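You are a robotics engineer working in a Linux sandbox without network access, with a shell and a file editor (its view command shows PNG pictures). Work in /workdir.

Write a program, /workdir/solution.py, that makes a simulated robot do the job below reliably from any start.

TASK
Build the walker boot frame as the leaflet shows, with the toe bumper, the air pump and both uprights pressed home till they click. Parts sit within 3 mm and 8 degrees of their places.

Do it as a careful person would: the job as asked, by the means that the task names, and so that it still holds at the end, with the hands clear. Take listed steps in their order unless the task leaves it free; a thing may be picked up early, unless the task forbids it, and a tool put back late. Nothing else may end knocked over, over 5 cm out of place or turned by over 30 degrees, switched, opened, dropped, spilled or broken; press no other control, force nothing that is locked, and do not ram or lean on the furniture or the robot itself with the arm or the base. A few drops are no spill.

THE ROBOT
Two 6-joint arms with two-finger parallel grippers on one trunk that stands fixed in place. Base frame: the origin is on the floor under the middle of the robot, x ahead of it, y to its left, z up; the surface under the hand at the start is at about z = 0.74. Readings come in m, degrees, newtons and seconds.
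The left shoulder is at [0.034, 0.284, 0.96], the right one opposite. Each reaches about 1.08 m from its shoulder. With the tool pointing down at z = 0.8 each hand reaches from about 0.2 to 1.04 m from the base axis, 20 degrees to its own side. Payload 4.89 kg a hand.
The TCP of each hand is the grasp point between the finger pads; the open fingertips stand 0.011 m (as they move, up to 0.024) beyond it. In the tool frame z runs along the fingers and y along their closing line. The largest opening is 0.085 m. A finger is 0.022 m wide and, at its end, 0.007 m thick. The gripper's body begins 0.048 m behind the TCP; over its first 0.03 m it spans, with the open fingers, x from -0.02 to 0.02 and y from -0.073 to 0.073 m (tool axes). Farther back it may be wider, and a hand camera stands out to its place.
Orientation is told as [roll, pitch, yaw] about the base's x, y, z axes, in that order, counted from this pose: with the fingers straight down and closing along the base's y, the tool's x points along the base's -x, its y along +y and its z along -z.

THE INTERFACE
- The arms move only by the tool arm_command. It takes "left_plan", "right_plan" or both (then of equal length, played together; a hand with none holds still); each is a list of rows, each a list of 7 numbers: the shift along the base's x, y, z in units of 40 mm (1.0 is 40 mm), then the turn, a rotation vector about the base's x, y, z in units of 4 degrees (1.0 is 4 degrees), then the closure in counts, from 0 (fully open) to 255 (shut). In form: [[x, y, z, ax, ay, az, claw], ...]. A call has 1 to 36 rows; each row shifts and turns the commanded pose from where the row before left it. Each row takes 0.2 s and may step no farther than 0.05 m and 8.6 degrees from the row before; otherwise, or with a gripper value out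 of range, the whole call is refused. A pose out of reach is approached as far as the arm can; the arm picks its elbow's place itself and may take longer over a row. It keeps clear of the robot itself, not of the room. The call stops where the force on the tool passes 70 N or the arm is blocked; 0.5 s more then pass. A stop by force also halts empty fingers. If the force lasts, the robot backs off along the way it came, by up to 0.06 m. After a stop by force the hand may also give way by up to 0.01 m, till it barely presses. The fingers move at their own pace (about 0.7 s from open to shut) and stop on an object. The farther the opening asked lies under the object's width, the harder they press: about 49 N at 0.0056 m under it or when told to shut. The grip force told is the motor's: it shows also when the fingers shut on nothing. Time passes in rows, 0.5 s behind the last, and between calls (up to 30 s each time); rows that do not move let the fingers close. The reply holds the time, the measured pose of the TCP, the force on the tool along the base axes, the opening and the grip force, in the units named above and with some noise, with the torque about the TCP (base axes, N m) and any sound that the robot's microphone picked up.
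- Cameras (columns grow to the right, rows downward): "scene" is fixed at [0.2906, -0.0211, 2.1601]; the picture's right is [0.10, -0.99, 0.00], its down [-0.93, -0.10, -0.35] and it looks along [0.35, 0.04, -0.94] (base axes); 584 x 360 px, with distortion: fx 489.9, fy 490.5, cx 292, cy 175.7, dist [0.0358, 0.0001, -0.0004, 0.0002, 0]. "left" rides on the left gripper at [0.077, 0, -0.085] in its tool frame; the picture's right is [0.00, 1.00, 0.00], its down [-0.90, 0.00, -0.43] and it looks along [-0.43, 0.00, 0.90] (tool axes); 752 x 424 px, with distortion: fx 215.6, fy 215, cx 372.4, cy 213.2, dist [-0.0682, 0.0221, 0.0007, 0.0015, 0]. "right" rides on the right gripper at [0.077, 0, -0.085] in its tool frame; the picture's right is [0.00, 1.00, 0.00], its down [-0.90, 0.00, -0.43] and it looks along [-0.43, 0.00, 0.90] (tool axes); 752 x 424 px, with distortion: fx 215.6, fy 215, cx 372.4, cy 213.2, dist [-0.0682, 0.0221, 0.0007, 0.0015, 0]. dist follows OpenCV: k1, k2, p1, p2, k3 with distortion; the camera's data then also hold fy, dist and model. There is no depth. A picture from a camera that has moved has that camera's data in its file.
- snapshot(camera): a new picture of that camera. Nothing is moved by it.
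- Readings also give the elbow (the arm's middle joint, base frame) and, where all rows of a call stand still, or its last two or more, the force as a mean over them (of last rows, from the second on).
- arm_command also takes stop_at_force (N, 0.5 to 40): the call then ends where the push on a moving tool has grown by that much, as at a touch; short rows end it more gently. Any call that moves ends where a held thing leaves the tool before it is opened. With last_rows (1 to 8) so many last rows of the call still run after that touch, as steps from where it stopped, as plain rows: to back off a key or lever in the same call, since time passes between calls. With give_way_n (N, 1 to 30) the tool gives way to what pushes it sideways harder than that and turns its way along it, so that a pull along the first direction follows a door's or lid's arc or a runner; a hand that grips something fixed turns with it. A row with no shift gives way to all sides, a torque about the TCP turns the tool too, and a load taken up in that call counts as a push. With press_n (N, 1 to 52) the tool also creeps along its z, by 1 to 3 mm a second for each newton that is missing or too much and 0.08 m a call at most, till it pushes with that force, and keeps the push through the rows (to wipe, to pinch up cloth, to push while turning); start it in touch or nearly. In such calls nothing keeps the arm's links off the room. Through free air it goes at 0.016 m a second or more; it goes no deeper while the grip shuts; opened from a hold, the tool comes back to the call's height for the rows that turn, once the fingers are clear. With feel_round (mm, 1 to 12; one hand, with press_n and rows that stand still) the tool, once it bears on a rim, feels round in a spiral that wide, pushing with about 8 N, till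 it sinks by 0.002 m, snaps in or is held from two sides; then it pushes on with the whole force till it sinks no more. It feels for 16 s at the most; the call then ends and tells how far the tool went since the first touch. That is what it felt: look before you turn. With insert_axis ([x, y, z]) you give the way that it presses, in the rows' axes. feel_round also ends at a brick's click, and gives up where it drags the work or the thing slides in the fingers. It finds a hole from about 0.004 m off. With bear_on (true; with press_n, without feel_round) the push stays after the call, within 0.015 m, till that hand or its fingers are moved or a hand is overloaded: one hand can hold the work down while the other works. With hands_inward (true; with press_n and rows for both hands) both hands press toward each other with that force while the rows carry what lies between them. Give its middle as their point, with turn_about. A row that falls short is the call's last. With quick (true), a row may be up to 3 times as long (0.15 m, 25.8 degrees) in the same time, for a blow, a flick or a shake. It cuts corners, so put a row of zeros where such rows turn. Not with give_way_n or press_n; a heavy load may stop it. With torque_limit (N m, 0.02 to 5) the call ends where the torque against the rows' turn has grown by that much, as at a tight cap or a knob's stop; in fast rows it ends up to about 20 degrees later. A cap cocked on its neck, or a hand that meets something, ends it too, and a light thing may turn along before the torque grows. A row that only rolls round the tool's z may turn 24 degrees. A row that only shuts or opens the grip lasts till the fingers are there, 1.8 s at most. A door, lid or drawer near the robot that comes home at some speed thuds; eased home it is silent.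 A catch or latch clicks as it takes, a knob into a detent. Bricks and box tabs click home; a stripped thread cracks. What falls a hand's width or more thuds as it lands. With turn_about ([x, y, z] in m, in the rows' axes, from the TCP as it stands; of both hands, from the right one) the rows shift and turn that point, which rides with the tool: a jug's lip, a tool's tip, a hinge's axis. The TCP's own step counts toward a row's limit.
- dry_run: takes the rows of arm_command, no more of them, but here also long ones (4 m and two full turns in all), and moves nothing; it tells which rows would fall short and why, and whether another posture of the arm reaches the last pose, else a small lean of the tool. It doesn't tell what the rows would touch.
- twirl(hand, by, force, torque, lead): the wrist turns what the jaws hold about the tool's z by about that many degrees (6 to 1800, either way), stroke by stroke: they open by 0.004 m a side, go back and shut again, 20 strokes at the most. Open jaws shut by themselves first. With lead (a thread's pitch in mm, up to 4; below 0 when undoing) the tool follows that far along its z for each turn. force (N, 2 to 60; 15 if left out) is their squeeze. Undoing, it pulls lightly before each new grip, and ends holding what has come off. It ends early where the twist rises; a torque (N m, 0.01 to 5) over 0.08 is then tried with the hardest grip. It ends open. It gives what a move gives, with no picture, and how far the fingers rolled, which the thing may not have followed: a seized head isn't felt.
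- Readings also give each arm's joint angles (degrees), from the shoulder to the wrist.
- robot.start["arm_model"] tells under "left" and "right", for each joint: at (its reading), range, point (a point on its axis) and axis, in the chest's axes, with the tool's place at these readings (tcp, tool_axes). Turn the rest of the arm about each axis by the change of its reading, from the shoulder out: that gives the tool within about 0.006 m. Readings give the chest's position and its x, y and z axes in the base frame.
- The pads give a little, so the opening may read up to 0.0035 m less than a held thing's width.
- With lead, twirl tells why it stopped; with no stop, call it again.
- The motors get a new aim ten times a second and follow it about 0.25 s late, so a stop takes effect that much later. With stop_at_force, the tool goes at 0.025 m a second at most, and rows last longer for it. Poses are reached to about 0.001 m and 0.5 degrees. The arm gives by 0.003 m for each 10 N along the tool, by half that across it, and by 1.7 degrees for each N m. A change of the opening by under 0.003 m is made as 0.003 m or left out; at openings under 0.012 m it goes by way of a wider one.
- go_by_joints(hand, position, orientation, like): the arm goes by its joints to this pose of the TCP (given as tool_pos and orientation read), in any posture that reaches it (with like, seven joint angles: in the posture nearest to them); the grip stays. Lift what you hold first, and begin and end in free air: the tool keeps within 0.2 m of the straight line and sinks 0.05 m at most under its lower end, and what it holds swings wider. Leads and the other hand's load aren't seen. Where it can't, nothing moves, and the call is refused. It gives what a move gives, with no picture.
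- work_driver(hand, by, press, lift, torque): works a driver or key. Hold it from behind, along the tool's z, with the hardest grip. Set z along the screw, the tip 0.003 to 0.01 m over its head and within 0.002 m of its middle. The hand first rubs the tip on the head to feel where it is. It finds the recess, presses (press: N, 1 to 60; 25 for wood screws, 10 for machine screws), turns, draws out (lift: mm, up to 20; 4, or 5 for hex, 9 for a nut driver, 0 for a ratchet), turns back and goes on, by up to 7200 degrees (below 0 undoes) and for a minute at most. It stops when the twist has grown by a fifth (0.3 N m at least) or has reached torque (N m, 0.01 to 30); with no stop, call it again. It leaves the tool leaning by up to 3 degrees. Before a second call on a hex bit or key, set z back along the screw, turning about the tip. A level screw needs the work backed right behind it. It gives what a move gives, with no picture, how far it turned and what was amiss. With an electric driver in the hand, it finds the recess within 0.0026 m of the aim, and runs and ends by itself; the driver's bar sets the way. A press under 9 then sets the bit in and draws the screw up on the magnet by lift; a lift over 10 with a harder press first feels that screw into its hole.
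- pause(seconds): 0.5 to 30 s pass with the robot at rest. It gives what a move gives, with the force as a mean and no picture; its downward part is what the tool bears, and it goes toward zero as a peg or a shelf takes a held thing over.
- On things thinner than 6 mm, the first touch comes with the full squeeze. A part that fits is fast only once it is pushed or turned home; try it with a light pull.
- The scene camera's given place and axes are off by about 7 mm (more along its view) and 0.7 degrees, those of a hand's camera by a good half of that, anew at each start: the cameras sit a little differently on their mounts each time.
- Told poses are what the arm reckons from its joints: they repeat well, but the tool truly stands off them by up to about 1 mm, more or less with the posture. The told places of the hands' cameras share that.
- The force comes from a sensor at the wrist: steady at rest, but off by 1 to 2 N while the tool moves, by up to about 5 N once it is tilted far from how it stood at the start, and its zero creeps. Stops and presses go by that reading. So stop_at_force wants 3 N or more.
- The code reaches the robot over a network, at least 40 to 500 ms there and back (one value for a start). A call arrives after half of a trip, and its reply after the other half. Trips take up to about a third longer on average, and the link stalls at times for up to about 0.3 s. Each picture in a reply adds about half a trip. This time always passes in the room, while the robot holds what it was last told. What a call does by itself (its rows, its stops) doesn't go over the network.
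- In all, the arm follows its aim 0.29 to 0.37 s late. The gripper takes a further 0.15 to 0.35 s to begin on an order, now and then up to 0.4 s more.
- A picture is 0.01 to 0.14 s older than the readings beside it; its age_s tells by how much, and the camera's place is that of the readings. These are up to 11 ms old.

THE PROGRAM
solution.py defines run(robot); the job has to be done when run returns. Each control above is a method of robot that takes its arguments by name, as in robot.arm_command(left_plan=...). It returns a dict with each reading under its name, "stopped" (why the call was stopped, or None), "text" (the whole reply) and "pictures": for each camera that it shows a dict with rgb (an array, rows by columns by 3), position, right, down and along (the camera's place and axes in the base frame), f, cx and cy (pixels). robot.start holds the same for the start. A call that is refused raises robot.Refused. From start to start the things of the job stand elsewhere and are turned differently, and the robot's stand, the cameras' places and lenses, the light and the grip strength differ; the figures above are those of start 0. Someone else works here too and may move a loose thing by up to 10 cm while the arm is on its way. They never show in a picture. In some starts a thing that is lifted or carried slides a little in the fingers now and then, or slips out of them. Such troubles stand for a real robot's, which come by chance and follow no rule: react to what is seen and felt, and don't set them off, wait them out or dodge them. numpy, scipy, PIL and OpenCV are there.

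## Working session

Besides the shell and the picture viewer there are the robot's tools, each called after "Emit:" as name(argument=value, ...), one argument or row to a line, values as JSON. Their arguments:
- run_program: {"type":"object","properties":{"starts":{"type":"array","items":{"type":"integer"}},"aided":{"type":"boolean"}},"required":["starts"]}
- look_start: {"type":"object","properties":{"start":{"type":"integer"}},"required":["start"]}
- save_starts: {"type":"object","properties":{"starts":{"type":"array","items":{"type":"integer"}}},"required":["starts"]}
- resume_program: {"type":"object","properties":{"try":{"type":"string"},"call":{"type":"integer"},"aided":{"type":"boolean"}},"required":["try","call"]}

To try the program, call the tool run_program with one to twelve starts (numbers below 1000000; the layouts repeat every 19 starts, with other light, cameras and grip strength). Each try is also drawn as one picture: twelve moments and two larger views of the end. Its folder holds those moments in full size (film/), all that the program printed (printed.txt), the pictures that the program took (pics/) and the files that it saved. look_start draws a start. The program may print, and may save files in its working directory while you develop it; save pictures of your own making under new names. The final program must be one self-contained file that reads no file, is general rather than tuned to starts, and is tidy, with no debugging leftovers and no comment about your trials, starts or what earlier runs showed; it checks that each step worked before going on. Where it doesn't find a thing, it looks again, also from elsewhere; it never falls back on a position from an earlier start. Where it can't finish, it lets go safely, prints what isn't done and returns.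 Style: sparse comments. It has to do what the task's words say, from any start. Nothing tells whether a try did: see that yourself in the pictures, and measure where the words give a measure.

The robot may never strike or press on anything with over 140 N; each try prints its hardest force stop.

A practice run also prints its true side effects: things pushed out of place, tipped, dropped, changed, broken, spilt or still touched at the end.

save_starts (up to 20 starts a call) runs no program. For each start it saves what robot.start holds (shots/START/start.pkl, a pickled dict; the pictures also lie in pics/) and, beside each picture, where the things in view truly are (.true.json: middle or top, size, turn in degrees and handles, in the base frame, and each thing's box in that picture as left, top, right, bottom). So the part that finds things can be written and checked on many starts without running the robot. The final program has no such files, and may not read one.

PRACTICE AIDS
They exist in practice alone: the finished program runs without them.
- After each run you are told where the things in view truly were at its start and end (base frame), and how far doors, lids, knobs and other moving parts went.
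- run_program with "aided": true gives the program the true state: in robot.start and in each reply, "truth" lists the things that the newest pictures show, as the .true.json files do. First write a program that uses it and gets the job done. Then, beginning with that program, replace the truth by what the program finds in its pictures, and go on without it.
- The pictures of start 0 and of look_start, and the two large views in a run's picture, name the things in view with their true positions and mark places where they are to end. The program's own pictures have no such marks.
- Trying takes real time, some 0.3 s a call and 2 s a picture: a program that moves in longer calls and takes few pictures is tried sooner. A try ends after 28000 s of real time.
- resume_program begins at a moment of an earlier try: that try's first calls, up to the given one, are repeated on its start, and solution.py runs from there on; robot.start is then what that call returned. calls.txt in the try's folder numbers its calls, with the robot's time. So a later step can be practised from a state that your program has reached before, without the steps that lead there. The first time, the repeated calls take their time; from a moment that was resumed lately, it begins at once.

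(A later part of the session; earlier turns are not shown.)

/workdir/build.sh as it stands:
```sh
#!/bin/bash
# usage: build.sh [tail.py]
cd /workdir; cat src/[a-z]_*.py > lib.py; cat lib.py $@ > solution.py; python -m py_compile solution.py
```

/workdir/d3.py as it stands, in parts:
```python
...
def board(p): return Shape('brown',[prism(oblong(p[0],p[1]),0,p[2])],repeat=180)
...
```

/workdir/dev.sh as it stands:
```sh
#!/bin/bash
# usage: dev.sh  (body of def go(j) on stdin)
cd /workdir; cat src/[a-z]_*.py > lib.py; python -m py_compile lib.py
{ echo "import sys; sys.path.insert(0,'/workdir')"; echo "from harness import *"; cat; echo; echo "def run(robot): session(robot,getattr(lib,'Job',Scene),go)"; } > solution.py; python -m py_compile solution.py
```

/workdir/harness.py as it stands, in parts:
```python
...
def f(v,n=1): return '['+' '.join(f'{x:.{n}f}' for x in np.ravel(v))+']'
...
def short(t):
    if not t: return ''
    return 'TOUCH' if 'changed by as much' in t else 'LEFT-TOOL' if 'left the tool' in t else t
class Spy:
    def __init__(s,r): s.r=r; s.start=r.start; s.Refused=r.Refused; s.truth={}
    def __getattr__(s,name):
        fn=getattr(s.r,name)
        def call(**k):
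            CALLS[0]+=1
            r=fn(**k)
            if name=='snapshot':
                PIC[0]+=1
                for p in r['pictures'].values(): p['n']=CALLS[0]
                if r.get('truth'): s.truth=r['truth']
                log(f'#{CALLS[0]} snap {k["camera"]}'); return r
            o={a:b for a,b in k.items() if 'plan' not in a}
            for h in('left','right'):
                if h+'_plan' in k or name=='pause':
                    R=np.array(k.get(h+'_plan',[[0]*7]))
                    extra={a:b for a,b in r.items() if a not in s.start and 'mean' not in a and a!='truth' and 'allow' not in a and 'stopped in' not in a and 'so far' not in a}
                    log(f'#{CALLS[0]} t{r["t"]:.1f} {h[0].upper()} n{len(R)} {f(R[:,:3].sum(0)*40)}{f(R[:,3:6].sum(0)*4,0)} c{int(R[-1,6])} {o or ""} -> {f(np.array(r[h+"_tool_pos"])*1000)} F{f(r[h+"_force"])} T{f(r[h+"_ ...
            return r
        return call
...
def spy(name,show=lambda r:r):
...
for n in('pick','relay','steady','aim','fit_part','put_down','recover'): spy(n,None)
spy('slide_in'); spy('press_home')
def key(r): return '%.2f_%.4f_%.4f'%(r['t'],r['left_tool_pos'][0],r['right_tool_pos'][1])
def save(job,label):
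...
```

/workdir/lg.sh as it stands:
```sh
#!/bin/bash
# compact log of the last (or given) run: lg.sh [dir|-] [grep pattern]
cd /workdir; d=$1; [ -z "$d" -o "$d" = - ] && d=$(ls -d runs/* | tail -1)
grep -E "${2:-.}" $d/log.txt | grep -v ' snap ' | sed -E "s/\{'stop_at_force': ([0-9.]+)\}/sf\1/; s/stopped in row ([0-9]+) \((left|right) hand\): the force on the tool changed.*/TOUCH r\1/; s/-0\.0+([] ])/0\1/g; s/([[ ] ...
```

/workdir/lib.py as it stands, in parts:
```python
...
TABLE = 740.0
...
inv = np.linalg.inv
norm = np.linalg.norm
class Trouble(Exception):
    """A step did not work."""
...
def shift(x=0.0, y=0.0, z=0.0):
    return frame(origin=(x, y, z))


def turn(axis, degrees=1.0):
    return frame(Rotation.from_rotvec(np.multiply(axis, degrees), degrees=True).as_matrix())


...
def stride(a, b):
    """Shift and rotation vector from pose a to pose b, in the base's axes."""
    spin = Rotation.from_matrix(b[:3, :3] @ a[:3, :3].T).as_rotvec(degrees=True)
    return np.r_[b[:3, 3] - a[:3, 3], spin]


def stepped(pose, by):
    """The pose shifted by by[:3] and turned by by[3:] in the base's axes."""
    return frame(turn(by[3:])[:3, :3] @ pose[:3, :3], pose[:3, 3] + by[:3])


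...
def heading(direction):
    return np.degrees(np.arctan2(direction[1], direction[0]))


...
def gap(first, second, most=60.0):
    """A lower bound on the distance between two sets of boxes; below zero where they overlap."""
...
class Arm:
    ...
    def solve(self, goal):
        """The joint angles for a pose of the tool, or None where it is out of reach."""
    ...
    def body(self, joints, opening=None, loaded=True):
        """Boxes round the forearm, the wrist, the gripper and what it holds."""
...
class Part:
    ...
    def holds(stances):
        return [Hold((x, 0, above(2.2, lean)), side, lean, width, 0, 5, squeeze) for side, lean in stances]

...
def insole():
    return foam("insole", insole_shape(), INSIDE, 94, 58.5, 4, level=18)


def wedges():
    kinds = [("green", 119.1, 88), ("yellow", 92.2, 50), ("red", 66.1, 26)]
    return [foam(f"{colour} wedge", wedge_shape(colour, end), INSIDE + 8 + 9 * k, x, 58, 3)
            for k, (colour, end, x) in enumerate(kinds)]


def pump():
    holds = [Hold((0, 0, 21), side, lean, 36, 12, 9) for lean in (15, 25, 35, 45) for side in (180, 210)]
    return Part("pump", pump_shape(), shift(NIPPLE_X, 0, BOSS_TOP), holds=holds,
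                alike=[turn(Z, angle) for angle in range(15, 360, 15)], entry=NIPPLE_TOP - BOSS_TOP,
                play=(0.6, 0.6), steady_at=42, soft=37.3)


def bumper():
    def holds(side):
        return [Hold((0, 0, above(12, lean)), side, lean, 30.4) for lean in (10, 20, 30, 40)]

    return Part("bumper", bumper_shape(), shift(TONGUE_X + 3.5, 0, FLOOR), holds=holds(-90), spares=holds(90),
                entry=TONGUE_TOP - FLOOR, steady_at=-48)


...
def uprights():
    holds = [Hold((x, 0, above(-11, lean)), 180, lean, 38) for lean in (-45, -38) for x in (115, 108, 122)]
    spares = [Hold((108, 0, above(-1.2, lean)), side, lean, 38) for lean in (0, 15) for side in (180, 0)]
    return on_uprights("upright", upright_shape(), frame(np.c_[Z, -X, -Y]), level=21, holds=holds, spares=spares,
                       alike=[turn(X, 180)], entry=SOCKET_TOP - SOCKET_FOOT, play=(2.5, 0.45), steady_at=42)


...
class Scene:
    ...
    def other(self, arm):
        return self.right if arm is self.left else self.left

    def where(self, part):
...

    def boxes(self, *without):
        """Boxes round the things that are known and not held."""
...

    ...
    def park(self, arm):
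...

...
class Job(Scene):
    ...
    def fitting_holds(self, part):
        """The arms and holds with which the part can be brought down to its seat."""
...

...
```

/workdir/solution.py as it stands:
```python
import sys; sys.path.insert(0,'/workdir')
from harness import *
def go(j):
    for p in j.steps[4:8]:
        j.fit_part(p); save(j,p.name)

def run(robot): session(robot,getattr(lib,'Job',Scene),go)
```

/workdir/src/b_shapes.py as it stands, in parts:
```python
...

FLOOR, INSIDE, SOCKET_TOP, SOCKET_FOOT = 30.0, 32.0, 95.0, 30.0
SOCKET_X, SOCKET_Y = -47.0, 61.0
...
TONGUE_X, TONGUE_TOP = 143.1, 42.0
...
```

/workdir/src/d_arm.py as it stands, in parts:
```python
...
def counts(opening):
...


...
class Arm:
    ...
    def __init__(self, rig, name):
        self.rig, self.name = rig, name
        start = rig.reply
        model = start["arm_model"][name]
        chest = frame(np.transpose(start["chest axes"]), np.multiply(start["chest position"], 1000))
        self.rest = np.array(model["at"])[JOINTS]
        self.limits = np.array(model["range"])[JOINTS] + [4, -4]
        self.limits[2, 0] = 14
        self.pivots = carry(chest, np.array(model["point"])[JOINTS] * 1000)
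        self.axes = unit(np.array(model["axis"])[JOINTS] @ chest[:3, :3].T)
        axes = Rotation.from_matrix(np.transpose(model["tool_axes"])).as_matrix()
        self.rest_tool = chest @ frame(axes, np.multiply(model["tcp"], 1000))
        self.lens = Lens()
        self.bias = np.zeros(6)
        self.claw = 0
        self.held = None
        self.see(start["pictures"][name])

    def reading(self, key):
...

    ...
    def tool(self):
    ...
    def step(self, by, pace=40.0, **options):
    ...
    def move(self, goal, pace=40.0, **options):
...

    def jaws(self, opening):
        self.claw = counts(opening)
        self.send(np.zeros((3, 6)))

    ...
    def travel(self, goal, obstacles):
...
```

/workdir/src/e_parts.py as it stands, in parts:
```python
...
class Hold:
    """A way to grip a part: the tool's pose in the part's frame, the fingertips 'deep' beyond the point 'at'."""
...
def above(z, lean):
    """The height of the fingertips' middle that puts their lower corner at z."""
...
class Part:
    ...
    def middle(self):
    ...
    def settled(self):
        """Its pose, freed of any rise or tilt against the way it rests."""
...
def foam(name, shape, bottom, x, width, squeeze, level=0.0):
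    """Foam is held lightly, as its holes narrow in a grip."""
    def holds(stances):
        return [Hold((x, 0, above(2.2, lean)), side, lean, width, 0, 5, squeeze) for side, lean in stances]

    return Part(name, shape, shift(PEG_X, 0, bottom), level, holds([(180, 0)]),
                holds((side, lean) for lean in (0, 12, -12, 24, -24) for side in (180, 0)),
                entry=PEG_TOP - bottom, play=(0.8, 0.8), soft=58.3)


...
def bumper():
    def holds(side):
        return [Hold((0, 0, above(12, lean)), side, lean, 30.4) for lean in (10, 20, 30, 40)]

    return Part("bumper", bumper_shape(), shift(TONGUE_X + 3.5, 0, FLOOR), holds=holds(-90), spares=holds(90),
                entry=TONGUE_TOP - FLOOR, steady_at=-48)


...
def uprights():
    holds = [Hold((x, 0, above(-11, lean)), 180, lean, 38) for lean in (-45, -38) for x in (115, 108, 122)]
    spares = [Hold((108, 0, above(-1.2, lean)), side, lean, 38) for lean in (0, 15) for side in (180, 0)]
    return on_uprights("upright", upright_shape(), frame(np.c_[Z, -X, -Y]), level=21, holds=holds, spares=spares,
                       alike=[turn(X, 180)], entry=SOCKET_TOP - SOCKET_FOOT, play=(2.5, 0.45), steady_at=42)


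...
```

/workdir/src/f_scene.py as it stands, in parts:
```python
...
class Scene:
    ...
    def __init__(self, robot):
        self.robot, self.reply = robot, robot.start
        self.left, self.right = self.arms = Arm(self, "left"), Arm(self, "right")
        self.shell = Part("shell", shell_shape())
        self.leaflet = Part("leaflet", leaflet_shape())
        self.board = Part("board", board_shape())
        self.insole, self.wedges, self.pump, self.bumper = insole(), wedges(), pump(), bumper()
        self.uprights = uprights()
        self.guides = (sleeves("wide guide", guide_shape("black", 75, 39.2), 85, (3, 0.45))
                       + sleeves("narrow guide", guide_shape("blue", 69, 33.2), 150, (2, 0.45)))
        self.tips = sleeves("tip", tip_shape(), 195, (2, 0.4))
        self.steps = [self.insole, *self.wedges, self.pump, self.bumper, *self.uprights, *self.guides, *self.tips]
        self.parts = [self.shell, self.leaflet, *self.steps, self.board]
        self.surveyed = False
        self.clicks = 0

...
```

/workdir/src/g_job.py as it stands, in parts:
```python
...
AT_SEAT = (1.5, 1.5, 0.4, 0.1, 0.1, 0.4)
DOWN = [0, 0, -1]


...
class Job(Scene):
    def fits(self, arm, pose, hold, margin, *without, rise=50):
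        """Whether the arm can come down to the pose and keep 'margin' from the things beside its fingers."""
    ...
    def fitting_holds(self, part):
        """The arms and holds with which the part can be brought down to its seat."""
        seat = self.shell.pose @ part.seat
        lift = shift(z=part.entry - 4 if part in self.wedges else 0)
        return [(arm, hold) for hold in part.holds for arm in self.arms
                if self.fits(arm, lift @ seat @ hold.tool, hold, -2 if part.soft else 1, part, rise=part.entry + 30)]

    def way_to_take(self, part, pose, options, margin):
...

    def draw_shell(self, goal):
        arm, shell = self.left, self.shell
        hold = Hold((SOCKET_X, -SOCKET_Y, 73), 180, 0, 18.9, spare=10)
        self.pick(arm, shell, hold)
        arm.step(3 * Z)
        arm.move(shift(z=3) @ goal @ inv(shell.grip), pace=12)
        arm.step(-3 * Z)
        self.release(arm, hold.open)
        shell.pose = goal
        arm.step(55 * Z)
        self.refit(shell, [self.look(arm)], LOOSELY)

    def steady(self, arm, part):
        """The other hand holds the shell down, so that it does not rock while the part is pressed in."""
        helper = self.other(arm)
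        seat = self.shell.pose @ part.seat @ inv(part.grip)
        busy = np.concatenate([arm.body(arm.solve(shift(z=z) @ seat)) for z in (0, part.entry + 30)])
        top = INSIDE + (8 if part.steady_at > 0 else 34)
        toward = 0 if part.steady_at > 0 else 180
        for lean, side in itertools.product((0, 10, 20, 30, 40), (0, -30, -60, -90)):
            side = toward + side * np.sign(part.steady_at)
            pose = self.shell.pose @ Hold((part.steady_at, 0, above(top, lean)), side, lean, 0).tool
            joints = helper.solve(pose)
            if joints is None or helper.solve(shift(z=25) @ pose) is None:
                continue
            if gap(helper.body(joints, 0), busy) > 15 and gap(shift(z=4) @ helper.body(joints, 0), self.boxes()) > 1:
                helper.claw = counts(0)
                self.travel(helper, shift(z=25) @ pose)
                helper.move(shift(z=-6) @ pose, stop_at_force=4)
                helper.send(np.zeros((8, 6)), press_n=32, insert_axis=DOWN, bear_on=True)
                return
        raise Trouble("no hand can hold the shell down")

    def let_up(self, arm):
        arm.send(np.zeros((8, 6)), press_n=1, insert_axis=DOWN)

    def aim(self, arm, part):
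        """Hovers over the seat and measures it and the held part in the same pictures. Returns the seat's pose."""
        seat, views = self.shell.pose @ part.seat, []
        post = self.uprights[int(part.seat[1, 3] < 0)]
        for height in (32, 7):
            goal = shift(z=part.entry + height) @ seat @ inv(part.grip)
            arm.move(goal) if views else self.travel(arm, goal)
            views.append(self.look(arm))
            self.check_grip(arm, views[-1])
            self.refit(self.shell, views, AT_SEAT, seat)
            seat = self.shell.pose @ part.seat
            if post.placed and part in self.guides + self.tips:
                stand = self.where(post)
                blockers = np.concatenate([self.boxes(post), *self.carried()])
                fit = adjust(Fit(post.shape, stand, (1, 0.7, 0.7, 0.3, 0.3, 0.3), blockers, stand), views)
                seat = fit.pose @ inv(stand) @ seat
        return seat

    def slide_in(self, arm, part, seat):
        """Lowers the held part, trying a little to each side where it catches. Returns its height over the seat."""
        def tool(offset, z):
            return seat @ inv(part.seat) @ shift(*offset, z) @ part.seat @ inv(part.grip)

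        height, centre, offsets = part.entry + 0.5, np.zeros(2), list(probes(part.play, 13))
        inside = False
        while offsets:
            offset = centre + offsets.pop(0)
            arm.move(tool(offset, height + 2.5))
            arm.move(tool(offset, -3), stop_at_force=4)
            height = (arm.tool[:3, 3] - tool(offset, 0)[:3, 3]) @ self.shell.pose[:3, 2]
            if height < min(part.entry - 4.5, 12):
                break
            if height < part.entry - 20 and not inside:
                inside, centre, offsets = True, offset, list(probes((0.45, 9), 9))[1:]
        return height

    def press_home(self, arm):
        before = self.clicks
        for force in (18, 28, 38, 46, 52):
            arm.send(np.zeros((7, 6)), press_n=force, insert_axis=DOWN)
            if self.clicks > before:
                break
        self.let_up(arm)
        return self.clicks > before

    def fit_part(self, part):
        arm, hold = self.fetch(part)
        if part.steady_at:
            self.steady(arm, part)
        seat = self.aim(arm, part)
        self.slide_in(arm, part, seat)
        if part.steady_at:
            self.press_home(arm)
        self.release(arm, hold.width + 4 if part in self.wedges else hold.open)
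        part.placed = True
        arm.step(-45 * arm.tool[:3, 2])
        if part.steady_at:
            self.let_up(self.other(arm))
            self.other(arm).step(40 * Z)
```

```bash
cd /workdir
cat > off.py <<'E'
"""Offline Job from a checkpoint."""
import pickle,glob,os,numpy as np,lib
from lib import *
np.set_printoptions(precision=1,suppress=True,linewidth=200)
def load(fn=None,t=None):
    fs=sorted(glob.glob('/workdir/ckpt/*.pkl'),key=os.path.getmtime)
    if t is not None: fs=[f for f in fs if abs(float(f[14:].split('_')[0])-t)<1]
    S=pickle.load(open(fn or fs[-1],'rb'))
    class R: start=S['start']
    j=Job(R); j.reply=S.get('reply',j.reply)
    for p,d in zip(j.parts,S['parts']): vars(p).update(d)
    for a,d in zip(j.arms,S['arms']):
        a.lens.errors,a.lens.tints,a.bias,a.claw=d['errors'],d['tints'],d['bias'],d['claw']; a.held=j.parts[d['held']] if d['held'] is not None else None
    vars(j).update(S['rest']); return j
E
sed -i "s/S=dict(start=job.first,/S=dict(reply={a:b for a,b in job.reply.items() if a!='pictures'},start=job.first,/; s/and 'stopped in' not in a}/and 'stopped in' not in a and 'so far' not in a}/" harness.py
python - <<'E'
from off import *
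j=load()
for p in j.uprights:
  print(p.pose[:3,3], [(a.name) for a,h in j.fitting_holds(p)])
  for h in p.holds[:4]:
    pose=p.pose@h.tool; q=j.left.solve(pose)
    if q is None: print('ik'); continue
    b=j.left.body(q,h.open)
    print(round(gap(b,j.board.pose@j.board.shape.boxes),1),{x.name:round(gap(b,j.where(x)@x.shape.boxes),1) for x in j.parts if x is not p and gap(b,j.where(x)@x.shape.boxes)<25})
print(j.board.pose)
E
```

```text
[769.1  82.3 759.5] ['left', 'right', 'left', 'right', 'left', 'right', 'left', 'right', 'left', 'right', 'left', 'right']
0.9 {'shell': np.float64(-2.5), 'insole': np.float64(14.3), 'green wedge': np.float64(17.0), 'yellow wedge': np.float64(21.2), 'pump': np.float64(-5.2), 'near upright': np.float64(10.6), 'board': np.float64(0.9)}
0.9 {'shell': np.float64(-4.6), 'insole': np.float64(13.3), 'green wedge': np.float64(17.0), 'yellow wedge': np.float64(17.0), 'red wedge': np.float64(21.2), 'pump': np.float64(-5.2), 'near upright': np.float64(10.6), 'board': np.float64(0.9)}
0.8 {'shell': np.float64(-2.5), 'insole': np.float64(19.8), 'green wedge': np.float64(20.4), 'pump': np.float64(-5.1), 'near upright': np.float64(10.7), 'board': np.float64(0.8)}
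1.0 {'shell': np.float64(-2.5), 'insole': np.float64(13.2), 'green wedge': np.float64(16.9), 'yellow wedge': np.float64(20.2), 'red wedge': np.float64(22.6), 'pump': np.float64(-5.3), 'near upright': np.float64(14.9), 'board': np.float64(1.0)}
[692.8  83.7 759.3] ['left', 'right', 'left', 'right', 'left', 'right', 'left', 'right', 'left', 'right', 'left', 'right']
0.3 {'far upright': np.float64(9.2), 'board': np.float64(0.3)}
0.3 {'far upright': np.float64(9.3), 'board': np.float64(0.3)}
0.2 {'far upright': np.float64(9.2), 'board': np.float64(0.2)}
0.4 {'far upright': np.float64(13.5), 'board': np.float64(0.4)}
[[ -0.    1.   -0.  730.8]
 [ -1.   -0.   -0.   39.4]
 [ -0.    0.    1.  740.4]
 [  0.    0.    0.    1. ]]
```

```bash
cd /workdir && python - <<'E'
s=open('src/b_shapes.py').read()
s=s.replace("FLOOR, INSIDE, SOCKET_TOP, SOCKET_FOOT = 30.0, 32.0, 95.0, 30.0","FLOOR, INSIDE, SOCKET_TOP, SOCKET_FOOT = 30.0, 32.0, 95.0, 30.0")
open('src/b_shapes.py','w').write(s)
s=open('src/e_parts.py').read()
s=s.replace("shift(TONGUE_X + 3.5, 0, FLOOR)","shift(TONGUE_X + 3.5, 0, INSIDE)").replace("entry=TONGUE_TOP - FLOOR","entry=TONGUE_TOP - INSIDE")
s=s.replace("for lean in (-45, -38) for x in (115, 108, 122)]","for lean in (-45, -37, -29) for x in (115, 130)]")
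open('src/e_parts.py','w').write(s)
s=open('src/g_job.py').read()
a=s.index('    def steady(self'); b=s.index('    def let_up(')
s=s[:a]+'''    def steadying_pose(self, arm, part, tool):
        """Where the other hand can hold the shell down while this one works at the given pose."""
        helper = self.other(arm)
        busy = np.concatenate([arm.body(arm.solve(shift(z=z) @ tool), 55) for z in (0, part.entry + 30)])
        top, end = (INSIDE + 8, 0) if part.steady_at > 0 else (INSIDE + 34, 180)
        for lean, side in itertools.product((0, 10, 20, 30, 40), (0, 30, 60, 90)):
            hold = Hold((part.steady_at, 0, above(top, lean)), end + side * (1 if end else -1), lean, 0)
            pose = self.shell.pose @ hold.tool
            joints = helper.solve(pose)
            if joints is not None and helper.solve(shift(z=25) @ pose) is not None:
                body = helper.body(joints, 0)
                if gap(body, busy) > 15 and gap(shift(z=4) @ body, self.boxes(part)) > 1:
                    return pose
        return None

    def steady(self, arm, part):
        """The other hand holds the shell down, so that it does not rock while the part is pressed in."""
        helper, pose = self.other(arm), self.steadying_pose(arm, part, self.shell.pose @ part.seat @ inv(part.grip))
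        if pose is None:
            raise Trouble("no hand can hold the shell down")
        helper.claw = counts(0)
        self.travel(helper, shift(z=25) @ pose)
        helper.move(shift(z=-6) @ pose, stop_at_force=4)
        helper.bear(28)

'''+s[b:]
open('src/g_job.py','w').write(s)
E
./build.sh; cat >> off.py <<'E'
import json
def layout(n):
    """Job with true poses of saved start n."""
    class R: start=pickle.load(open(f'/workdir/shots/{n}/start.pkl','rb'))
    j=Job(R); j.surveyed=True; T={}
    for f in glob.glob(f'/workdir/shots/{n}/pics/*.true.json'):
        d=json.load(open(f)); d=d if isinstance(d,list) else d.get('things') or list(d.values())[0]
        for t in d: T[t['name'],tuple(np.round(t['centre'],3))]=t
    for t in T.values():
        k=[k for k in('shell','insole','green','yellow','red','tip','upright','wide','narrow','bumper','pump','board','leaflet') if k in t['name']]
        if not k: continue
        k=k[0]; c=np.array(t['centre'])*1000
        p=[p for p in j.parts if k in p.name and p.pose is None]
        if not p: continue
        p=p[0]; s=p.shape
        if k=='upright': p.pose=shift(*c)@turn(Z,t['yaw']+90)@shift(-107.5)
        elif k=='leaflet': p.pose=shift(c[0],c[1],740)@turn(Z,t['yaw'])@shift(0,-84)
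        else: p.pose=shift(c[0],c[1],758 if k=='insole' else 740)@turn(Z,t['yaw'])@shift(-s.middle[0]*(k in('insole','green','yellow','red')))
    return j
E
cat > r3.py <<'E'
from off import *
import time
j=layout(0)
print([p.name for p in j.parts if p.pose is None])
for p in j.parts:
    if p not in(j.shell,j.board) and p.pose is not None: p.pose=shift(3000)@p.pose
j.board.pose=shift(-100)@j.board.pose
def bad():
    out=''
    for p in j.steps: p.placed=False
    for p,c in zip(j.steps,'igyrpbUuWwNnTt'):
        o=j.fitting_holds(p)
        if not o: out+=c
        elif p.steady_at and j.steadying_pose(o[0][0],p,j.shell.pose@p.seat@o[0][1].tool) is None: out+=c+'*'
        elif c in'Uu' and not any(a is j.left for a,h in o): out+=c+'R'
        p.placed=True
    return out or '.'
import sys
for yaw in map(int,sys.argv[1:]):
    print('yaw',yaw)
    for x in(880,900,920):
        r=[]
        for y in(10,40,70,100,130):
            j.shell.pose=shift(x,y,740)@turn(Z,yaw); r.append('%-9s'%bad())
        print(x,*r,flush=True)
E
(time python r3.py -72 -80 > /tmp/a.txt) 2>&1 | grep real & python r3.py -88 -96 > /tmp/b.txt; wait; cat /tmp/a.txt /tmp/b.txt
```

```text
real	0m19.759s
['leaflet']
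yaw -72
880 ig        i         i         i         ib*      
900 ig        ig        ig        i         i        
920 igy       igy       ig        ig        i        
yaw -80
880 ig        i         i         i         i        
900 igy       ig        ig        i         i        
920 igyrWNT   igyWNT    ig        ig        ig       
['leaflet']
yaw -88
880 igWNT     i         i         ib*       ib*      
900 igyWNT    igWNT     igWNT     iWNT      ib*WNT   
920 igyrWNT   igyrWNT   igyWNT    igWNT     igb*WNT  
yaw -96
880 igWNT     iWNT      ib*WNT    ib*WNT    ib*WNT   
900 igyrWNT   igyWNT    igWNT     ib*WNT    ib*WNT   
920 igyrWNT   igyrWNT   igyrWNT   igyWNT    igb*WNT  
```

```bash
cd /workdir && python - <<'E'
s=open('src/g_job.py').read()
s=s.replace('''        lift = shift(z=part.entry - 4 if part in self.wedges else 0)
        return [(arm, hold) for hold in part.holds for arm in self.arms
                if self.fits(arm, lift @ seat @ hold.tool, hold, -2 if part.soft else 1, part, rise=part.entry + 30)]
''','''        lift = part.entry if part in self.foams else 0
        return [(arm, hold) for hold in part.holds for arm in self.arms
                if self.fits(arm, shift(z=lift) @ seat @ hold.tool, hold, 1, part, rise=part.entry - lift + 32)]
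''').replace("if part in self.wedges else hold.open","if part in self.foams else hold.open")
open('src/g_job.py','w').write(s)
s=open('src/f_scene.py').read()
s=s.replace('''        self.insole, self.wedges, self.pump, self.bumper = insole(), wedges(), pump(), bumper()
        self.uprights = uprights()
''','''        self.insole, self.pump, self.bumper, self.uprights = insole(), pump(), bumper(), uprights()
        self.foams = [self.insole, *wedges()]
''').replace("[self.insole, *self.wedges, self.pump,","[*self.foams, self.pump,")
open('src/f_scene.py','w').write(s)
E
./build.sh; cat > r4.py <<'E'
from off import *
import sys
for n in map(int,sys.argv[1:]):
    j=layout(n); far=max(j.uprights,key=lambda p:p.pose[0,3])
    j.leaflet.pose=j.leaflet.pose if j.leaflet.pose is not None else shift(1030,-250,740)@turn(Z,-90)
    bodies=[j.left.body(j.left.solve(far.pose@h.tool),h.open) for h in far.holds]
    print(n,'upright',far.pose[:2,3],'bumper',j.bumper.pose[:2,3],'pump',j.pump.pose[:2,3],'leaf',j.leaflet.pose[:2,3])
    for yaw in(-74,-80):
      for x in(885,900):
        r=[]
        for y in(30,50,70,90,110,130):
            S=shift(x,y,740)@turn(Z,yaw); B=S@j.shell.shape.boxes
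            A=np.concatenate([B,S@j.pump.seat@j.pump.shape.boxes])
            r.append('%3d/%-3d'%(max(gap(b,A) for b in bodies),gap(B,j.boxes(j.shell))))
        print('  ',yaw,x,*r)
E
python r4.py 0 4 13 16; python r3.py -74 -80 2>&1 | tail -8
```

```text
0 upright [769.1  80.5] bumper [ 884. -169.] pump [1047.  268.] leaf [1030. -250.]
   -74 885  26/5    13/5     3/5    -6/4    -8/4   -12/6  
   -74 900  31/20   25/20   10/20    7/19    3/19    2/21 
   -80 885  29/11   19/11   11/10    5/10    2/11   -3/12 
   -80 900  42/26   26/26   20/25   19/25   14/26    7/27 
4 upright [776.  103.5] bumper [ 956. -179.] pump [926. 305.] leaf [1030. -250.]
   -74 885  47/1    28/0    10/-1    5/-1   -8/-1  -11/-1 
   -74 900  51/16   32/13   23/13    9/13    3/13    0/13 
   -80 885  44/7    26/4    23/4     6/4     4/4     0/5  
   -80 900  46/19   39/19   25/19   19/19   14/19    9/20 
13 upright [748.1  82.5] bumper [ 869. -177.] pump [1015.  161.] leaf [1030. -250.]
   -74 885  35/26   29/26   16/26    9/25    9/25    6/28 
   -74 900  49/25   33/25   26/25   24/25   23/25   17/38 
   -80 885  45/32   32/32   26/31   25/31   18/31   12/33 
   -80 900  48/35   41/39   40/39   35/37   28/34   22/34 
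16 upright [776.1  58.5] bumper [ 870. -149.] pump [906. 301.] leaf [1030. -250.]
   -74 885   5/-1    0/-2  -12/-2  -15/-2  -16/0   -17/0  
   -74 900  20/13    4/12    0/12   -3/12   -4/14  -10/14 
   -80 885  16/0     4/3     1/3    -2/4    -8/5   -15/5  
   -80 900  19/7    16/18   12/18    6/19    0/9    -6/3  
yaw -74
880 ig        .         .         .         .        
900 ig        ig        i         .         .        
920 igyr      igy       ig        ig        .        
yaw -80
880 ig        .         .         .         .        
900 igy       ig        i         .         .        
920 igyrWNT   igyWNT    ig        ig        .        
```

```bash
cd /workdir && python - <<'E'
s=open('src/d_arm.py').read()
s=s.replace('''    def jaws(self, opening):''','''    def tare(self):
        self.zero = self.reading("force")

    @property
    def force(self):
        return self.reading("force") - self.zero

    def lean_on(self, push):
        """One step of the springy arm toward pressing straight down with this force."""
        axes = self.tool[:3, :3]
        by = axes @ np.diag([0.18, 0.18, 0.36]) @ axes.T @ (self.force - push * Z)
        if self.step(by * min(1, 4 / norm(by))):
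            raise Trouble(f"the {self.name} hand was stopped while pressing")

    def bear(self, push):
        for _ in range(12):
            if norm(self.force - push * Z) < 2.5 + 0.1 * push:
                break
            self.lean_on(push)

    def jaws(self, opening):''')
s=s.replace('''        self.bias = np.zeros(6)
''','''        self.bias, self.zero = np.zeros(6), np.zeros(3)
''')
open('src/d_arm.py','w').write(s)
s=open('src/e_parts.py').read()
s=s.replace("level, holds([(180, 0)]),","level, holds([(180, 0), (180, 7), (180, 14)]),")
open('src/e_parts.py','w').write(s)
s=open('src/g_job.py').read()
a=s.index('    def let_up('); b=s.index('    def aim(')
s=s[:a]+s[b:]
s=s.replace('''        helper.move(shift(z=-6) @ pose, stop_at_force=4)
''','''        helper.tare()
        helper.move(shift(z=-6) @ pose, stop_at_force=4)
''')
a=s.index('    def press_home('); b=s.index('    def fit_part(')
s=s[:a]+'''    def press_home(self, arm):
        """Presses harder and harder until the part clicks. Says whether it did."""
        before = self.clicks
        for _ in range(20):
            if self.clicks > before or arm.force[2] > 56:
                break
            arm.lean_on(min(arm.force[2] + 9, 60))
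        arm.bear(0)
        return self.clicks > before

'''+s[b:]
s=s.replace("            self.let_up(self.other(arm))\n","            self.other(arm).bear(0)\n").replace("DOWN = [0, 0, -1]\n","")
s=s.replace('''        inside = False
        while offsets:''','''        inside = False
        arm.tare()
        while offsets:''').replace("arm.move(tool(offset, -3), stop_at_force=4)","arm.move(tool(offset, -3), stop_at_force=8 if part.steady_at else 4)")
s=s.replace('''    def draw_shell(self, goal):
        arm, shell = self.left, self.shell
''','''    def workable(self, pose, margin):
        """Whether every step could be done with the shell at this pose."""
        actual, todo = self.shell.pose, [part for part in self.steps if not part.placed]
        self.shell.pose = pose
        try:
            for part in todo:
                options = self.fitting_holds(part)
                if not options or part in self.uprights and not self.way_to_take(part, part.pose, options, margin):
                    return False
                arm, hold = options[0]
                if part.steady_at and self.steadying_pose(arm, part, pose @ part.seat @ hold.tool) is None:
                    return False
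                part.placed = True
            return True
        finally:
            self.shell.pose = actual
            for part in todo:
                part.placed = False

    def shell_place(self):
        """A pose for the shell in which the arms reach all its seats, and to which the way is free."""
        shell, others = self.shell, self.boxes(self.shell)
        start = shell.settled()
        offsets = itertools.product(range(-20, 21, 10), range(-60, 61, 15), (0, 4, -4))
        poses = [shift(895 + x, 80 + y, TABLE) @ turn(Z, -78 + yaw)
                 for x, y, yaw in sorted(offsets, key=lambda by: norm(np.multiply(by, (1, 0.5, 3))))]
        for margin, pose in itertools.product((8, 4), poses):
            rooms = [gap(stepped(start, share * stride(start, pose)) @ shell.shape.boxes, others)
                     for share in np.linspace(0, 1, 7)]
            if rooms[-1] > margin and min(rooms) > min(margin, rooms[0] - 1) and self.workable(pose, margin):
                return pose
        raise Trouble("there is no place for the shell")

    def draw_shell(self):
        arm, shell, goal = self.left, self.shell, self.shell_place()
''')
open('src/g_job.py','w').write(s)
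s=open('harness.py').read()
s=s.replace("""{short(r["stopped"])} {extra or ""}""","""{short(r["stopped"])} {extra or ""} {oth(r,h)}""").replace("class Spy:","""def oth(r,h):
    F=r[('right' if h=='left' else 'left')+'_force']
    return 'other'+f(F,0) if norm(F)>7 else ''
class Spy:""")
s=s.replace("spy('slide_in')","spy('shell_place',pp); spy('slide_in')")
open('harness.py','w').write(s)
E
./build.sh; cat > r5.py <<'E'
from off import *
import sys,time
for n in map(int,sys.argv[1:]):
    j=layout(n); t=time.time()
    if j.leaflet.pose is None: j.leaflet.pose=shift(1030,-250,740)@turn(Z,-90)
    miss=[p.name for p in j.parts if p.pose is None]
    for p in j.parts:
        if p.pose is None: p.pose=shift(3000)
    try: P=j.shell_place(); print(n,P[:2,3],round(heading(P[:3,0])),round(time.time()-t,1),miss,flush=True)
    except Trouble as e: print(n,e,miss)
E
python r5.py 0 1 2 3 4 5 6 7 8 9 > /tmp/a.txt & python r5.py 10 11 12 13 14 15 16 17 18 > /tmp/b.txt; wait; cat /tmp/a.txt /tmp/b.txt
```

```text
0 [895.  80.] -78 0.8 []
1 [895.  80.] -78 0.6 []
2 [895.  80.] -78 0.7 []
3 [905.  80.] -78 2.2 []
4 [895.  80.] -78 0.7 []
5 [895.  80.] -78 0.7 []
6 [895.  80.] -78 0.7 []
7 [895.  80.] -78 0.7 []
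8 [895.  80.] -78 0.7 []
9 [895.  80.] -78 0.7 []
10 [895.  80.] -78 0.8 []
11 [895.  80.] -78 0.7 []
12 [895.  80.] -78 0.8 []
13 [895.  80.] -78 0.7 []
14 [895.  80.] -78 0.7 []
15 [895.  80.] -78 0.7 []
16 [905.  80.] -78 2.2 []
17 [895.  80.] -78 0.7 []
18 [895.  80.] -78 0.7 []
```

```bash
cd /workdir && ./dev.sh <<'E'
def go(j):
    j.draw_shell()
    for p in j.steps:
        j.fit_part(p); save(j,p.name)
    for a in j.arms: j.park(a)
E
```

```text
(no output)
```

Emit:
resume_program(
  try="runs/010_start0",
  call=44,
  aided=true,
)

```text
start 0: the program ran to its end; ended at 399 s after 174 calls; force stops 0; side effects: wb insole is still touched; wb upright1 is still touched; picture: runs/018_start0/film.png
truly, at the start (base frame, m): boot shell middle [0.902, 0.089, 0.787], turned -94.0 degrees; foam insole middle [0.726, -0.091, 0.762], turned -91.0 degrees; green heel wedge middle [0.802, 0.469, 0.744], turned -98.0 degrees; yellow heel wedge middle [0.906, 0.406, 0.744], turned -115.0 degrees; red heel wedge middle [0.688, 0.439, 0.744], turned -67.0 degrees; wide strap guide middle [0.683, -0.346, 0.754], turned -108.0 degrees; narrow strap guide middle [0.793, -0.314, 0.754], turned -74.0 degrees; upright tip middle [0.961, -0.21, 0.752], turned -101.0 degrees; wide strap guide middle [0.74, -0.333, 0.754], turned -92.0 degrees; narrow strap guide middle [0.852, -0.345, 0.754], turned -102.0 degrees; upright tip middle [0.932, -0.364, 0.752], turned -125.0 degrees; toe bumper middle [0.884, -0.169, 0.758], turned -96.0 degrees; air pump middle [1.047, 0.268, 0.757], turned -98.0 degrees; boot upright middle [0.695, 0.19, 0.761], turned -1.0 degrees; boot upright middle [0.771, 0.188, 0.761], turned -1.0 degrees; boot parts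 board middle [0.73, 0.042, 0.749], turned -91.0 degrees
truly, at the end (base frame, m): boot shell middle [0.896, 0.081, 0.787], turned -78.0 degrees; foam insole middle [0.898, 0.074, 0.774], turned -78.0 degrees; green heel wedge middle [0.887, 0.124, 0.781], turned -78.0 degrees; yellow heel wedge middle [0.884, 0.136, 0.79], turned -77.0 degrees; red heel wedge middle [0.881, 0.149, 0.799], turned -77.0 degrees; upright tip middle [0.961, -0.21, 0.752], turned -101.0 degrees; narrow strap guide middle [0.852, -0.345, 0.754], turned -102.0 degrees; upright tip middle [0.932, -0.364, 0.752], turned -125.0 degrees; toe bumper middle [0.926, -0.064, 0.79], turned -79.0 degrees; air pump middle [0.865, 0.224, 0.817], turned -176.0 degrees; boot upright middle [0.695, 0.19, 0.761], turned -1.0 degrees; boot upright middle [0.771, 0.188, 0.786], turned -1.0 degrees; boot parts board middle [0.73, 0.042, 0.749], turned -91.0 degrees; walker boot leaflet middle [1.108, -0.256, 0.873], turned -88.0 degrees
ckpt insole: 72
ckpt green wedge: 88
ckpt yellow wedge: 104
ckpt red wedge: 120
ckpt pump: 160
ckpt bumper: 202
l) if views else self.travel(arm, goal)
                                 ~~~~~~~~~~~^^^^^^^^^^^
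  File "/workdir/lib.py", line 898, in travel
    arm.travel(goal, self.obstacles(arm, *without))
    ~~~~~~~~~~^^^^^^^^^^^^^^^^^^^^^^^^^^^^^^^^^^^^^
  File "/workdir/lib.py", line 736, in travel
    poses = [self.forward(joints)[0] for joints in self.route(goal, obstacles)]
                                                   ~~~~~~~~~~^^^^^^^^^^^^^^^^^
  File "/workdir/lib.py", line 733, in route
    raise Trouble(f"the {self.name} arm finds no free way")
lib.Trouble: the left arm finds no free way
```

```bash
cd /workdir && W=150 ./lg.sh - '>> (fit_part|relay)|<<|Err|Troub|Refus|heard|LEFT|stopped'
```

```text
<< shell_place [895.0 80.0 740.0][0 0.0 -78.0]
>> fit_part insole
#62 t152.5 L n3 [0 0.0 0] c92 -> [726.1 -83.1 778.5] F[-0.8 0.2 0] w55.3 g2 LEFT-TOOL 
<< slide_in -0.7125471178578978
>> fit_part green wedge
<< slide_in 8.006505820086208
>> fit_part yellow wedge
<< slide_in 1.7144786208723921
>> fit_part red wedge
<< slide_in -0.9002239184048824
>> fit_part pump
<< slide_in 6.986515642358802
#150 t290.1 L n1 [-0.2 -0.2 -2.8] c171 -> [863.2 230.3 829.9] F[-3.1 4.2 21.8] w37.1 g48 {'heard': 'snap'} 
<< press_home True
>> fit_part bumper
<< slide_in 1.6949477839442215
#188 t346.2 R n1 [0 -0.2 -3.1] c188 -> [921.6 -66.2 805.6] F[-5.9 -3.4 27.0] w31.8 g48 {'heard': 'snap'} other[-0 -4 12]
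<< press_home True
>> fit_part far upright
 raise Trouble(f"the {self.name} arm finds no free way")
lib.Trouble: the left arm finds no free way
```

```bash
cd /workdir && W=150 ./lg.sh - '^#(5[6-9]|6[0-3]|13[0-9]|14[0-9]|15[0-9]|1[78][0-9]|19[0-9]|2[01][0-9]) ' | cut -d' ' -f1,3- | sed 's/ n1 / /'
```

```text
#57 L n6 [-99.0 -196.8 -64.9][0 1 -14] c50 -> [726.9 -83.6 829.2] F[-1.1 -1.0 0] w68.3 g0 
#59 L [-0.4 0.1 -37.2] c50 -> [726.2 -83.9 792.9] F[-0.6 -0.4 -0.4] w68.3 g0 
#61 L [0.2 0.1 -13.4] c50 sf5 -> [726.3 -84.1 779.2] F[-0.7 -0.8 0] w68.3 g0 
#62 L n3 [0 0.0 0] c92 -> [726.1 -83.1 778.5] F[-0.8 0.2 0] w55.3 g2 LEFT-TOOL 
#63 L [0 0.0 25.0] c92 -> [726.0 -83.2 803.5] F[-1.1 -0.2 -0.4] w54.9 g1 
#130 R [0.2 0.2 -4.0] c255 -> [898.8 35.6 802.9] F[-1.7 -0.9 3.7] w0.0 g39 
#131 R [0.2 0.2 -4.0] c255 -> [898.9 35.8 802.1] F[-5.7 -1.8 8.9] w0.0 g39 
#132 R [-0.3 0.1 -4.0] c255 -> [898.8 35.8 801.7] F[-3.7 -1.1 13.4] w0.0 g39 
#133 R [-0.2 0.1 -4.0] c255 -> [898.6 35.6 801.2] F[-5.0 -3.4 19.7] w0.0 g39 
#134 R [-0.6 -0.4 -3.0] c255 -> [898.7 35.6 801.0] F[-5.3 -1.7 24.9] w0.0 g39 
#135 R [-0.8 -0.2 -1.2] c255 -> [898.7 35.6 801.0] F[-3.3 -1.3 25.7] w0.0 g39 
#136 L n15 [-176.7 -38.8 79.4][-4 4 -78] c171 -> [863.9 229.2 874.6] F[0 1.1 1.5] w32.9 g26 other[-3 -2 26]
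#138 L [-0.9 -0.3 -24.2] c171 -> [863.3 228.3 850.5] F[-0.1 0.5 1.4] w36.4 g40 other[-3 -1 26]
#140 L [0.7 0.3 -4.5][-1 -0 0] c171 -> [863.6 229.4 846.2] F[-0.3 0.7 2.2] w37.1 g49 other[-3 -1 26]
#141 L [0.4 -0.8 -18.2] c171 sf8 -> [864.0 229.1 838.7] F[-3.9 1.8 3.3] w37.1 g49 TOUCH 
#142 L [-0.2 0.5 2.5] c171 -> [863.8 229.1 842.3] F[0 0.9 1.5] w37.1 g49 
#143 L [0 0.5 -14.3] c171 sf8 -> [863.7 229.3 838.0] F[0.1 0.9 1.7] w37.1 g48 TOUCH 
#144 L [0.2 -0.5 -2.9] c171 -> [863.4 229.5 835.4] F[-0.7 0.6 2.0] w37.1 g49 
#145 L [0 -0.6 -2.9] c171 -> [863.5 229.2 833.2] F[-1.0 2.8 1.9] w37.1 g49 
#146 L [0 -0.1 -2.8] c171 -> [863.4 228.9 832.0] F[-1.2 3.9 4.9] w37.1 g49 
#147 L [-0.1 0.1 -2.7] c171 -> [863.5 228.9 831.8] F[-2.6 3.9 10.9] w37.1 g49 
#148 L [-0.3 0.1 -2.7] c171 -> [863.7 229.0 831.7] F[-3.2 3.8 14.6] w37.1 g49 
#149 L [-0.5 0.1 -2.7] c171 -> [863.6 229.9 830.9] F[-1.7 2.6 19.1] w37.1 g49 
#150 L [-0.2 -0.2 -2.8] c171 -> [863.2 230.3 829.9] F[-3.1 4.2 21.8] w37.1 g48 {'heard': 'snap'} 
#151 L [-0.5 1.2 3.8] c171 -> [863.2 229.9 830.2] F[-0.1 2.2 14.5] w37.1 g49 
#152 L [-0.2 1.1 3.8] c171 -> [863.2 229.8 830.3] F[2.5 -1.6 8.9] w37.1 g49 
#153 L [0.4 0.1 2.3] c171 -> [863.2 229.4 830.7] F[2.9 -1.8 5.8] w37.1 g49 
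#154 L [0.5 -0.2 1.2] c171 -> [863.2 229.3 830.8] F[0.5 -1.7 4.1] w37.1 g49 
#155 L [0.1 -0.3 0.7] c171 -> [863.2 229.4 830.8] F[0.9 -1.7 2.1] w37.1 g49 
#156 L [0.2 -0.4 0.1] c171 -> [863.2 229.4 830.8] F[0.1 0.3 1.8] w37.1 g49 
#157 L n3 [0 0.0 0] c93 -> [863.2 229.4 830.9] F[-0.3 0.6 1.5] w54.2 g0 
#158 L n2 [-4.1 19.3 40.4] c93 -> [858.6 249.1 870.8] F[0.1 0.7 1.4] w54.2 g0 
#159 R [0 0.0 40.0] c255 -> [899.2 35.7 842.5] F[-2.3 -0.9 -1.2] w0.0 g40 
#170 L [0.4 -1.0 -31.5] c255 sf4 -> [884.9 126.8 830.1] F[-1.0 -0.8 0.6] w0.0 g39 TOUCH 
#171 L [0 0 -4.0] c255 -> [885.4 126.8 829.6] F[-1.5 -0.2 5.5] w0.0 g39 
#172 L [-0.1 0 -4.0] c255 -> [885.5 126.7 829.3] F[-3.3 0.1 11.1] w0.0 g38 
#173 L [-0.3 0.1 -4.0] c255 -> [885.4 126.7 827.5] F[-3.1 0.4 16.5] w0.0 g39 
#174 L [-0.4 0.2 -4.0] c255 -> [885.2 126.7 825.9] F[-4.9 -1.4 18.6] w0.0 g38 
#175 L [-0.8 -0.2 -3.3] c255 -> [885.2 126.7 825.4] F[-4.4 -1.5 24.5] w0.0 g39 
#176 R n4 [43.0 104.6 47.9][0 -0 18] c188 -> [921.5 -63.9 851.0] F[-1.5 -1.2 -1.6] w30.4 g48 other[-4 -1 24]
#178 R [-1.0 -0.8 -24.9] c188 -> [921.2 -65.0 825.2] F[-0.4 -0.8 -1.4] w31.8 g49 other[-4 0 24]
#180 R [-0.2 0.3 -3.0] c188 -> [920.8 -63.9 822.5] F[-0.6 -1.3 -0.7] w31.8 g49 other[-4 0 24]
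#181 R [0.1 -0.8 -16.3] c188 sf8 -> [920.9 -64.2 810.9] F[-0.1 -0.5 0.7] w31.8 g49 TOUCH other[-4 -0 8]
#182 R [0.3 0.1 -3.2] c188 -> [921.2 -64.2 810.8] F[-3.0 -1.7 6.2] w31.8 g49 other[-3 -0 8]
#183 R [-0.2 -0.1 -3.1] c188 -> [921.3 -64.3 810.7] F[-2.3 -1.9 10.5] w31.8 g49 other[-3 -0 8]
#184 R [-0.1 -0.2 -3.1] c188 -> [921.3 -64.7 810.0] F[-3.2 -2.7 13.8] w31.8 g50 other[-2 -1 9]
#185 R [-0.2 -0.3 -3.1] c188 -> [921.5 -64.9 809.0] F[-4.8 -3.0 16.2] w31.8 g49 other[-2 -2 10]
#186 R [-0.5 -0.4 -3.0] c188 -> [921.6 -65.3 808.4] F[-2.2 -2.8 19.0] w31.8 g49 other[-2 -3 11]
#187 R [0 -0.3 -3.1] c188 -> [921.8 -65.7 807.0] F[-1.9 -2.0 22.2] w31.8 g48 other[-1 -5 13]
#188 R [0 -0.2 -3.1] c188 -> [921.6 -66.2 805.6] F[-5.9 -3.4 27.0] w31.8 g48 {'heard': 'snap'} other[-0 -4 12]
#189 R [-0.7 -0.2 3.9] c188 -> [921.6 -65.9 806.5] F[1.4 0.5 20.9] w32.5 g49 other[-2 -3 12]
#190 R [-0.2 0 4.0] c188 -> [921.2 -65.3 807.1] F[2.7 0.7 15.7] w32.5 g49 other[-2 -1 11]
#191 R [0 0.1 4.0] c188 -> [921.4 -64.9 807.9] F[0.5 2.0 10.9] w32.5 g49 other[-2 -1 9]
#192 R [-0.2 0.4 4.0] c188 -> [921.1 -64.3 808.9] F[1.4 2.5 5.7] w31.8 g48 other[-3 1 7]
#193 R [0.1 0.6 2.4] c188 -> [921.1 -64.4 809.0] F[1.7 -0.2 2.1] w31.8 g49 other[-3 1 8]
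#194 R [0.3 0.1 1.2] c188 -> [921.0 -64.4 809.0] F[2.2 0 0.5] w31.8 g49 other[-3 0 8]
#195 R [0.4 0.1 0.6] c188 -> [921.0 -64.4 809.0] F[-1.8 -1.1 0.5] w31.8 g49 other[-2 0 8]
#196 R n3 [0 0.0 0] c128 -> [920.8 -64.4 808.5] F[-0.3 -0.6 -1.4] w42.3 g0 other[-2 -0 8]
#197 R n2 [-8.0 -0.9 44.3] c128 -> [912.2 -66.2 852.6] F[-0.2 -0.2 -2.3] w42.3 g0 other[-2 -0 7]
#198 L [-0.2 0 2.7] c255 -> [885.6 126.8 829.8] F[-1.9 -0.8 4.4] w0.0 g38 
#199 L [-0.2 -0.1 1.7] c255 -> [885.6 126.8 830.3] F[-1.6 -0.9 2.6] w0.0 g38 
#200 L [-0.2 -0.1 1.0] c255 -> [885.0 125.9 830.6] F[-1.1 -0.4 -0.4] w0.0 g38 
#201 L [0 0.0 40.0] c255 -> [885.4 125.7 870.5] F[-1.1 -0.8 -0.3] w0.0 g38 
#202 L [0 0.0 0] c255 -> [885.4 125.8 870.1] F[-0.9 -0.4 -0.3] w0.0 g38 
#203 R n17 [-351.7 -413.5 147.6][-0 10 -12] c128 -> [560.0 -479.0 1000.2] F[-0.5 0.7 -0.8] w42.3 g0 
#204 L n26 [-112.5 88.1 -47.1][-36 63 152] c105 -> [771.9 213.9 822.6] F[0.2 1.8 2.6] w50.0 g0 
#206 L [-0.1 -1.7 -36.1] c105 -> [772.2 212.2 786.7] F[0.4 1.6 2.7] w50.0 g0 
#208 L [-0.5 0 -13.2] c105 sf5 -> [771.6 212.2 773.6] F[0.4 1.7 2.8] w50.0 g0 
#209 L n3 [0 0.0 0] c165 -> [771.6 212.3 773.6] F[0.8 2.1 3.0] w38.1 g48 
#210 L [0 0.0 25.0] c165 -> [771.5 212.2 798.1] F[-0.1 2.0 1.3] w38.1 g48 
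#211 R n19 [339.2 506.1 -169.1][19 -25 70] c255 -> [900.0 26.9 832.1] F[-1.8 0.2 -0.2] w0.0 g38 
#212 R [0.2 0 -32.0] c255 sf4 -> [900.0 26.9 804.9] F[-2.0 -0.4 1.0] w0.0 g39 TOUCH 
#213 R [0.3 0.9 -3.9] c255 -> [900.3 26.8 803.6] F[-3.6 -2.3 5.5] w0.0 g38 
#214 R [0.1 0.6 -3.9] c255 -> [900.3 26.9 802.7] F[-4.3 -2.4 10.1] w0.0 g39 
#215 R [0 0.5 -4.0] c255 -> [900.3 26.9 802.3] F[-5.7 -4.5 15.6] w0.0 g39 
#216 R [-0.5 -0.2 -3.4] c255 -> [900.1 26.7 802.0] F[-7.0 -5.0 20.8] w0.0 g39 
#217 R [-0.9 -0.7 -1.7] c255 -> [900.0 26.7 801.9] F[-4.7 -2.7 23.5] w0.0 g39 
#218 R [-0.5 -0.4 -1.1] c255 -> [899.9 26.6 801.9] F[-2.2 -2.2 24.1] w0.0 g39 
```

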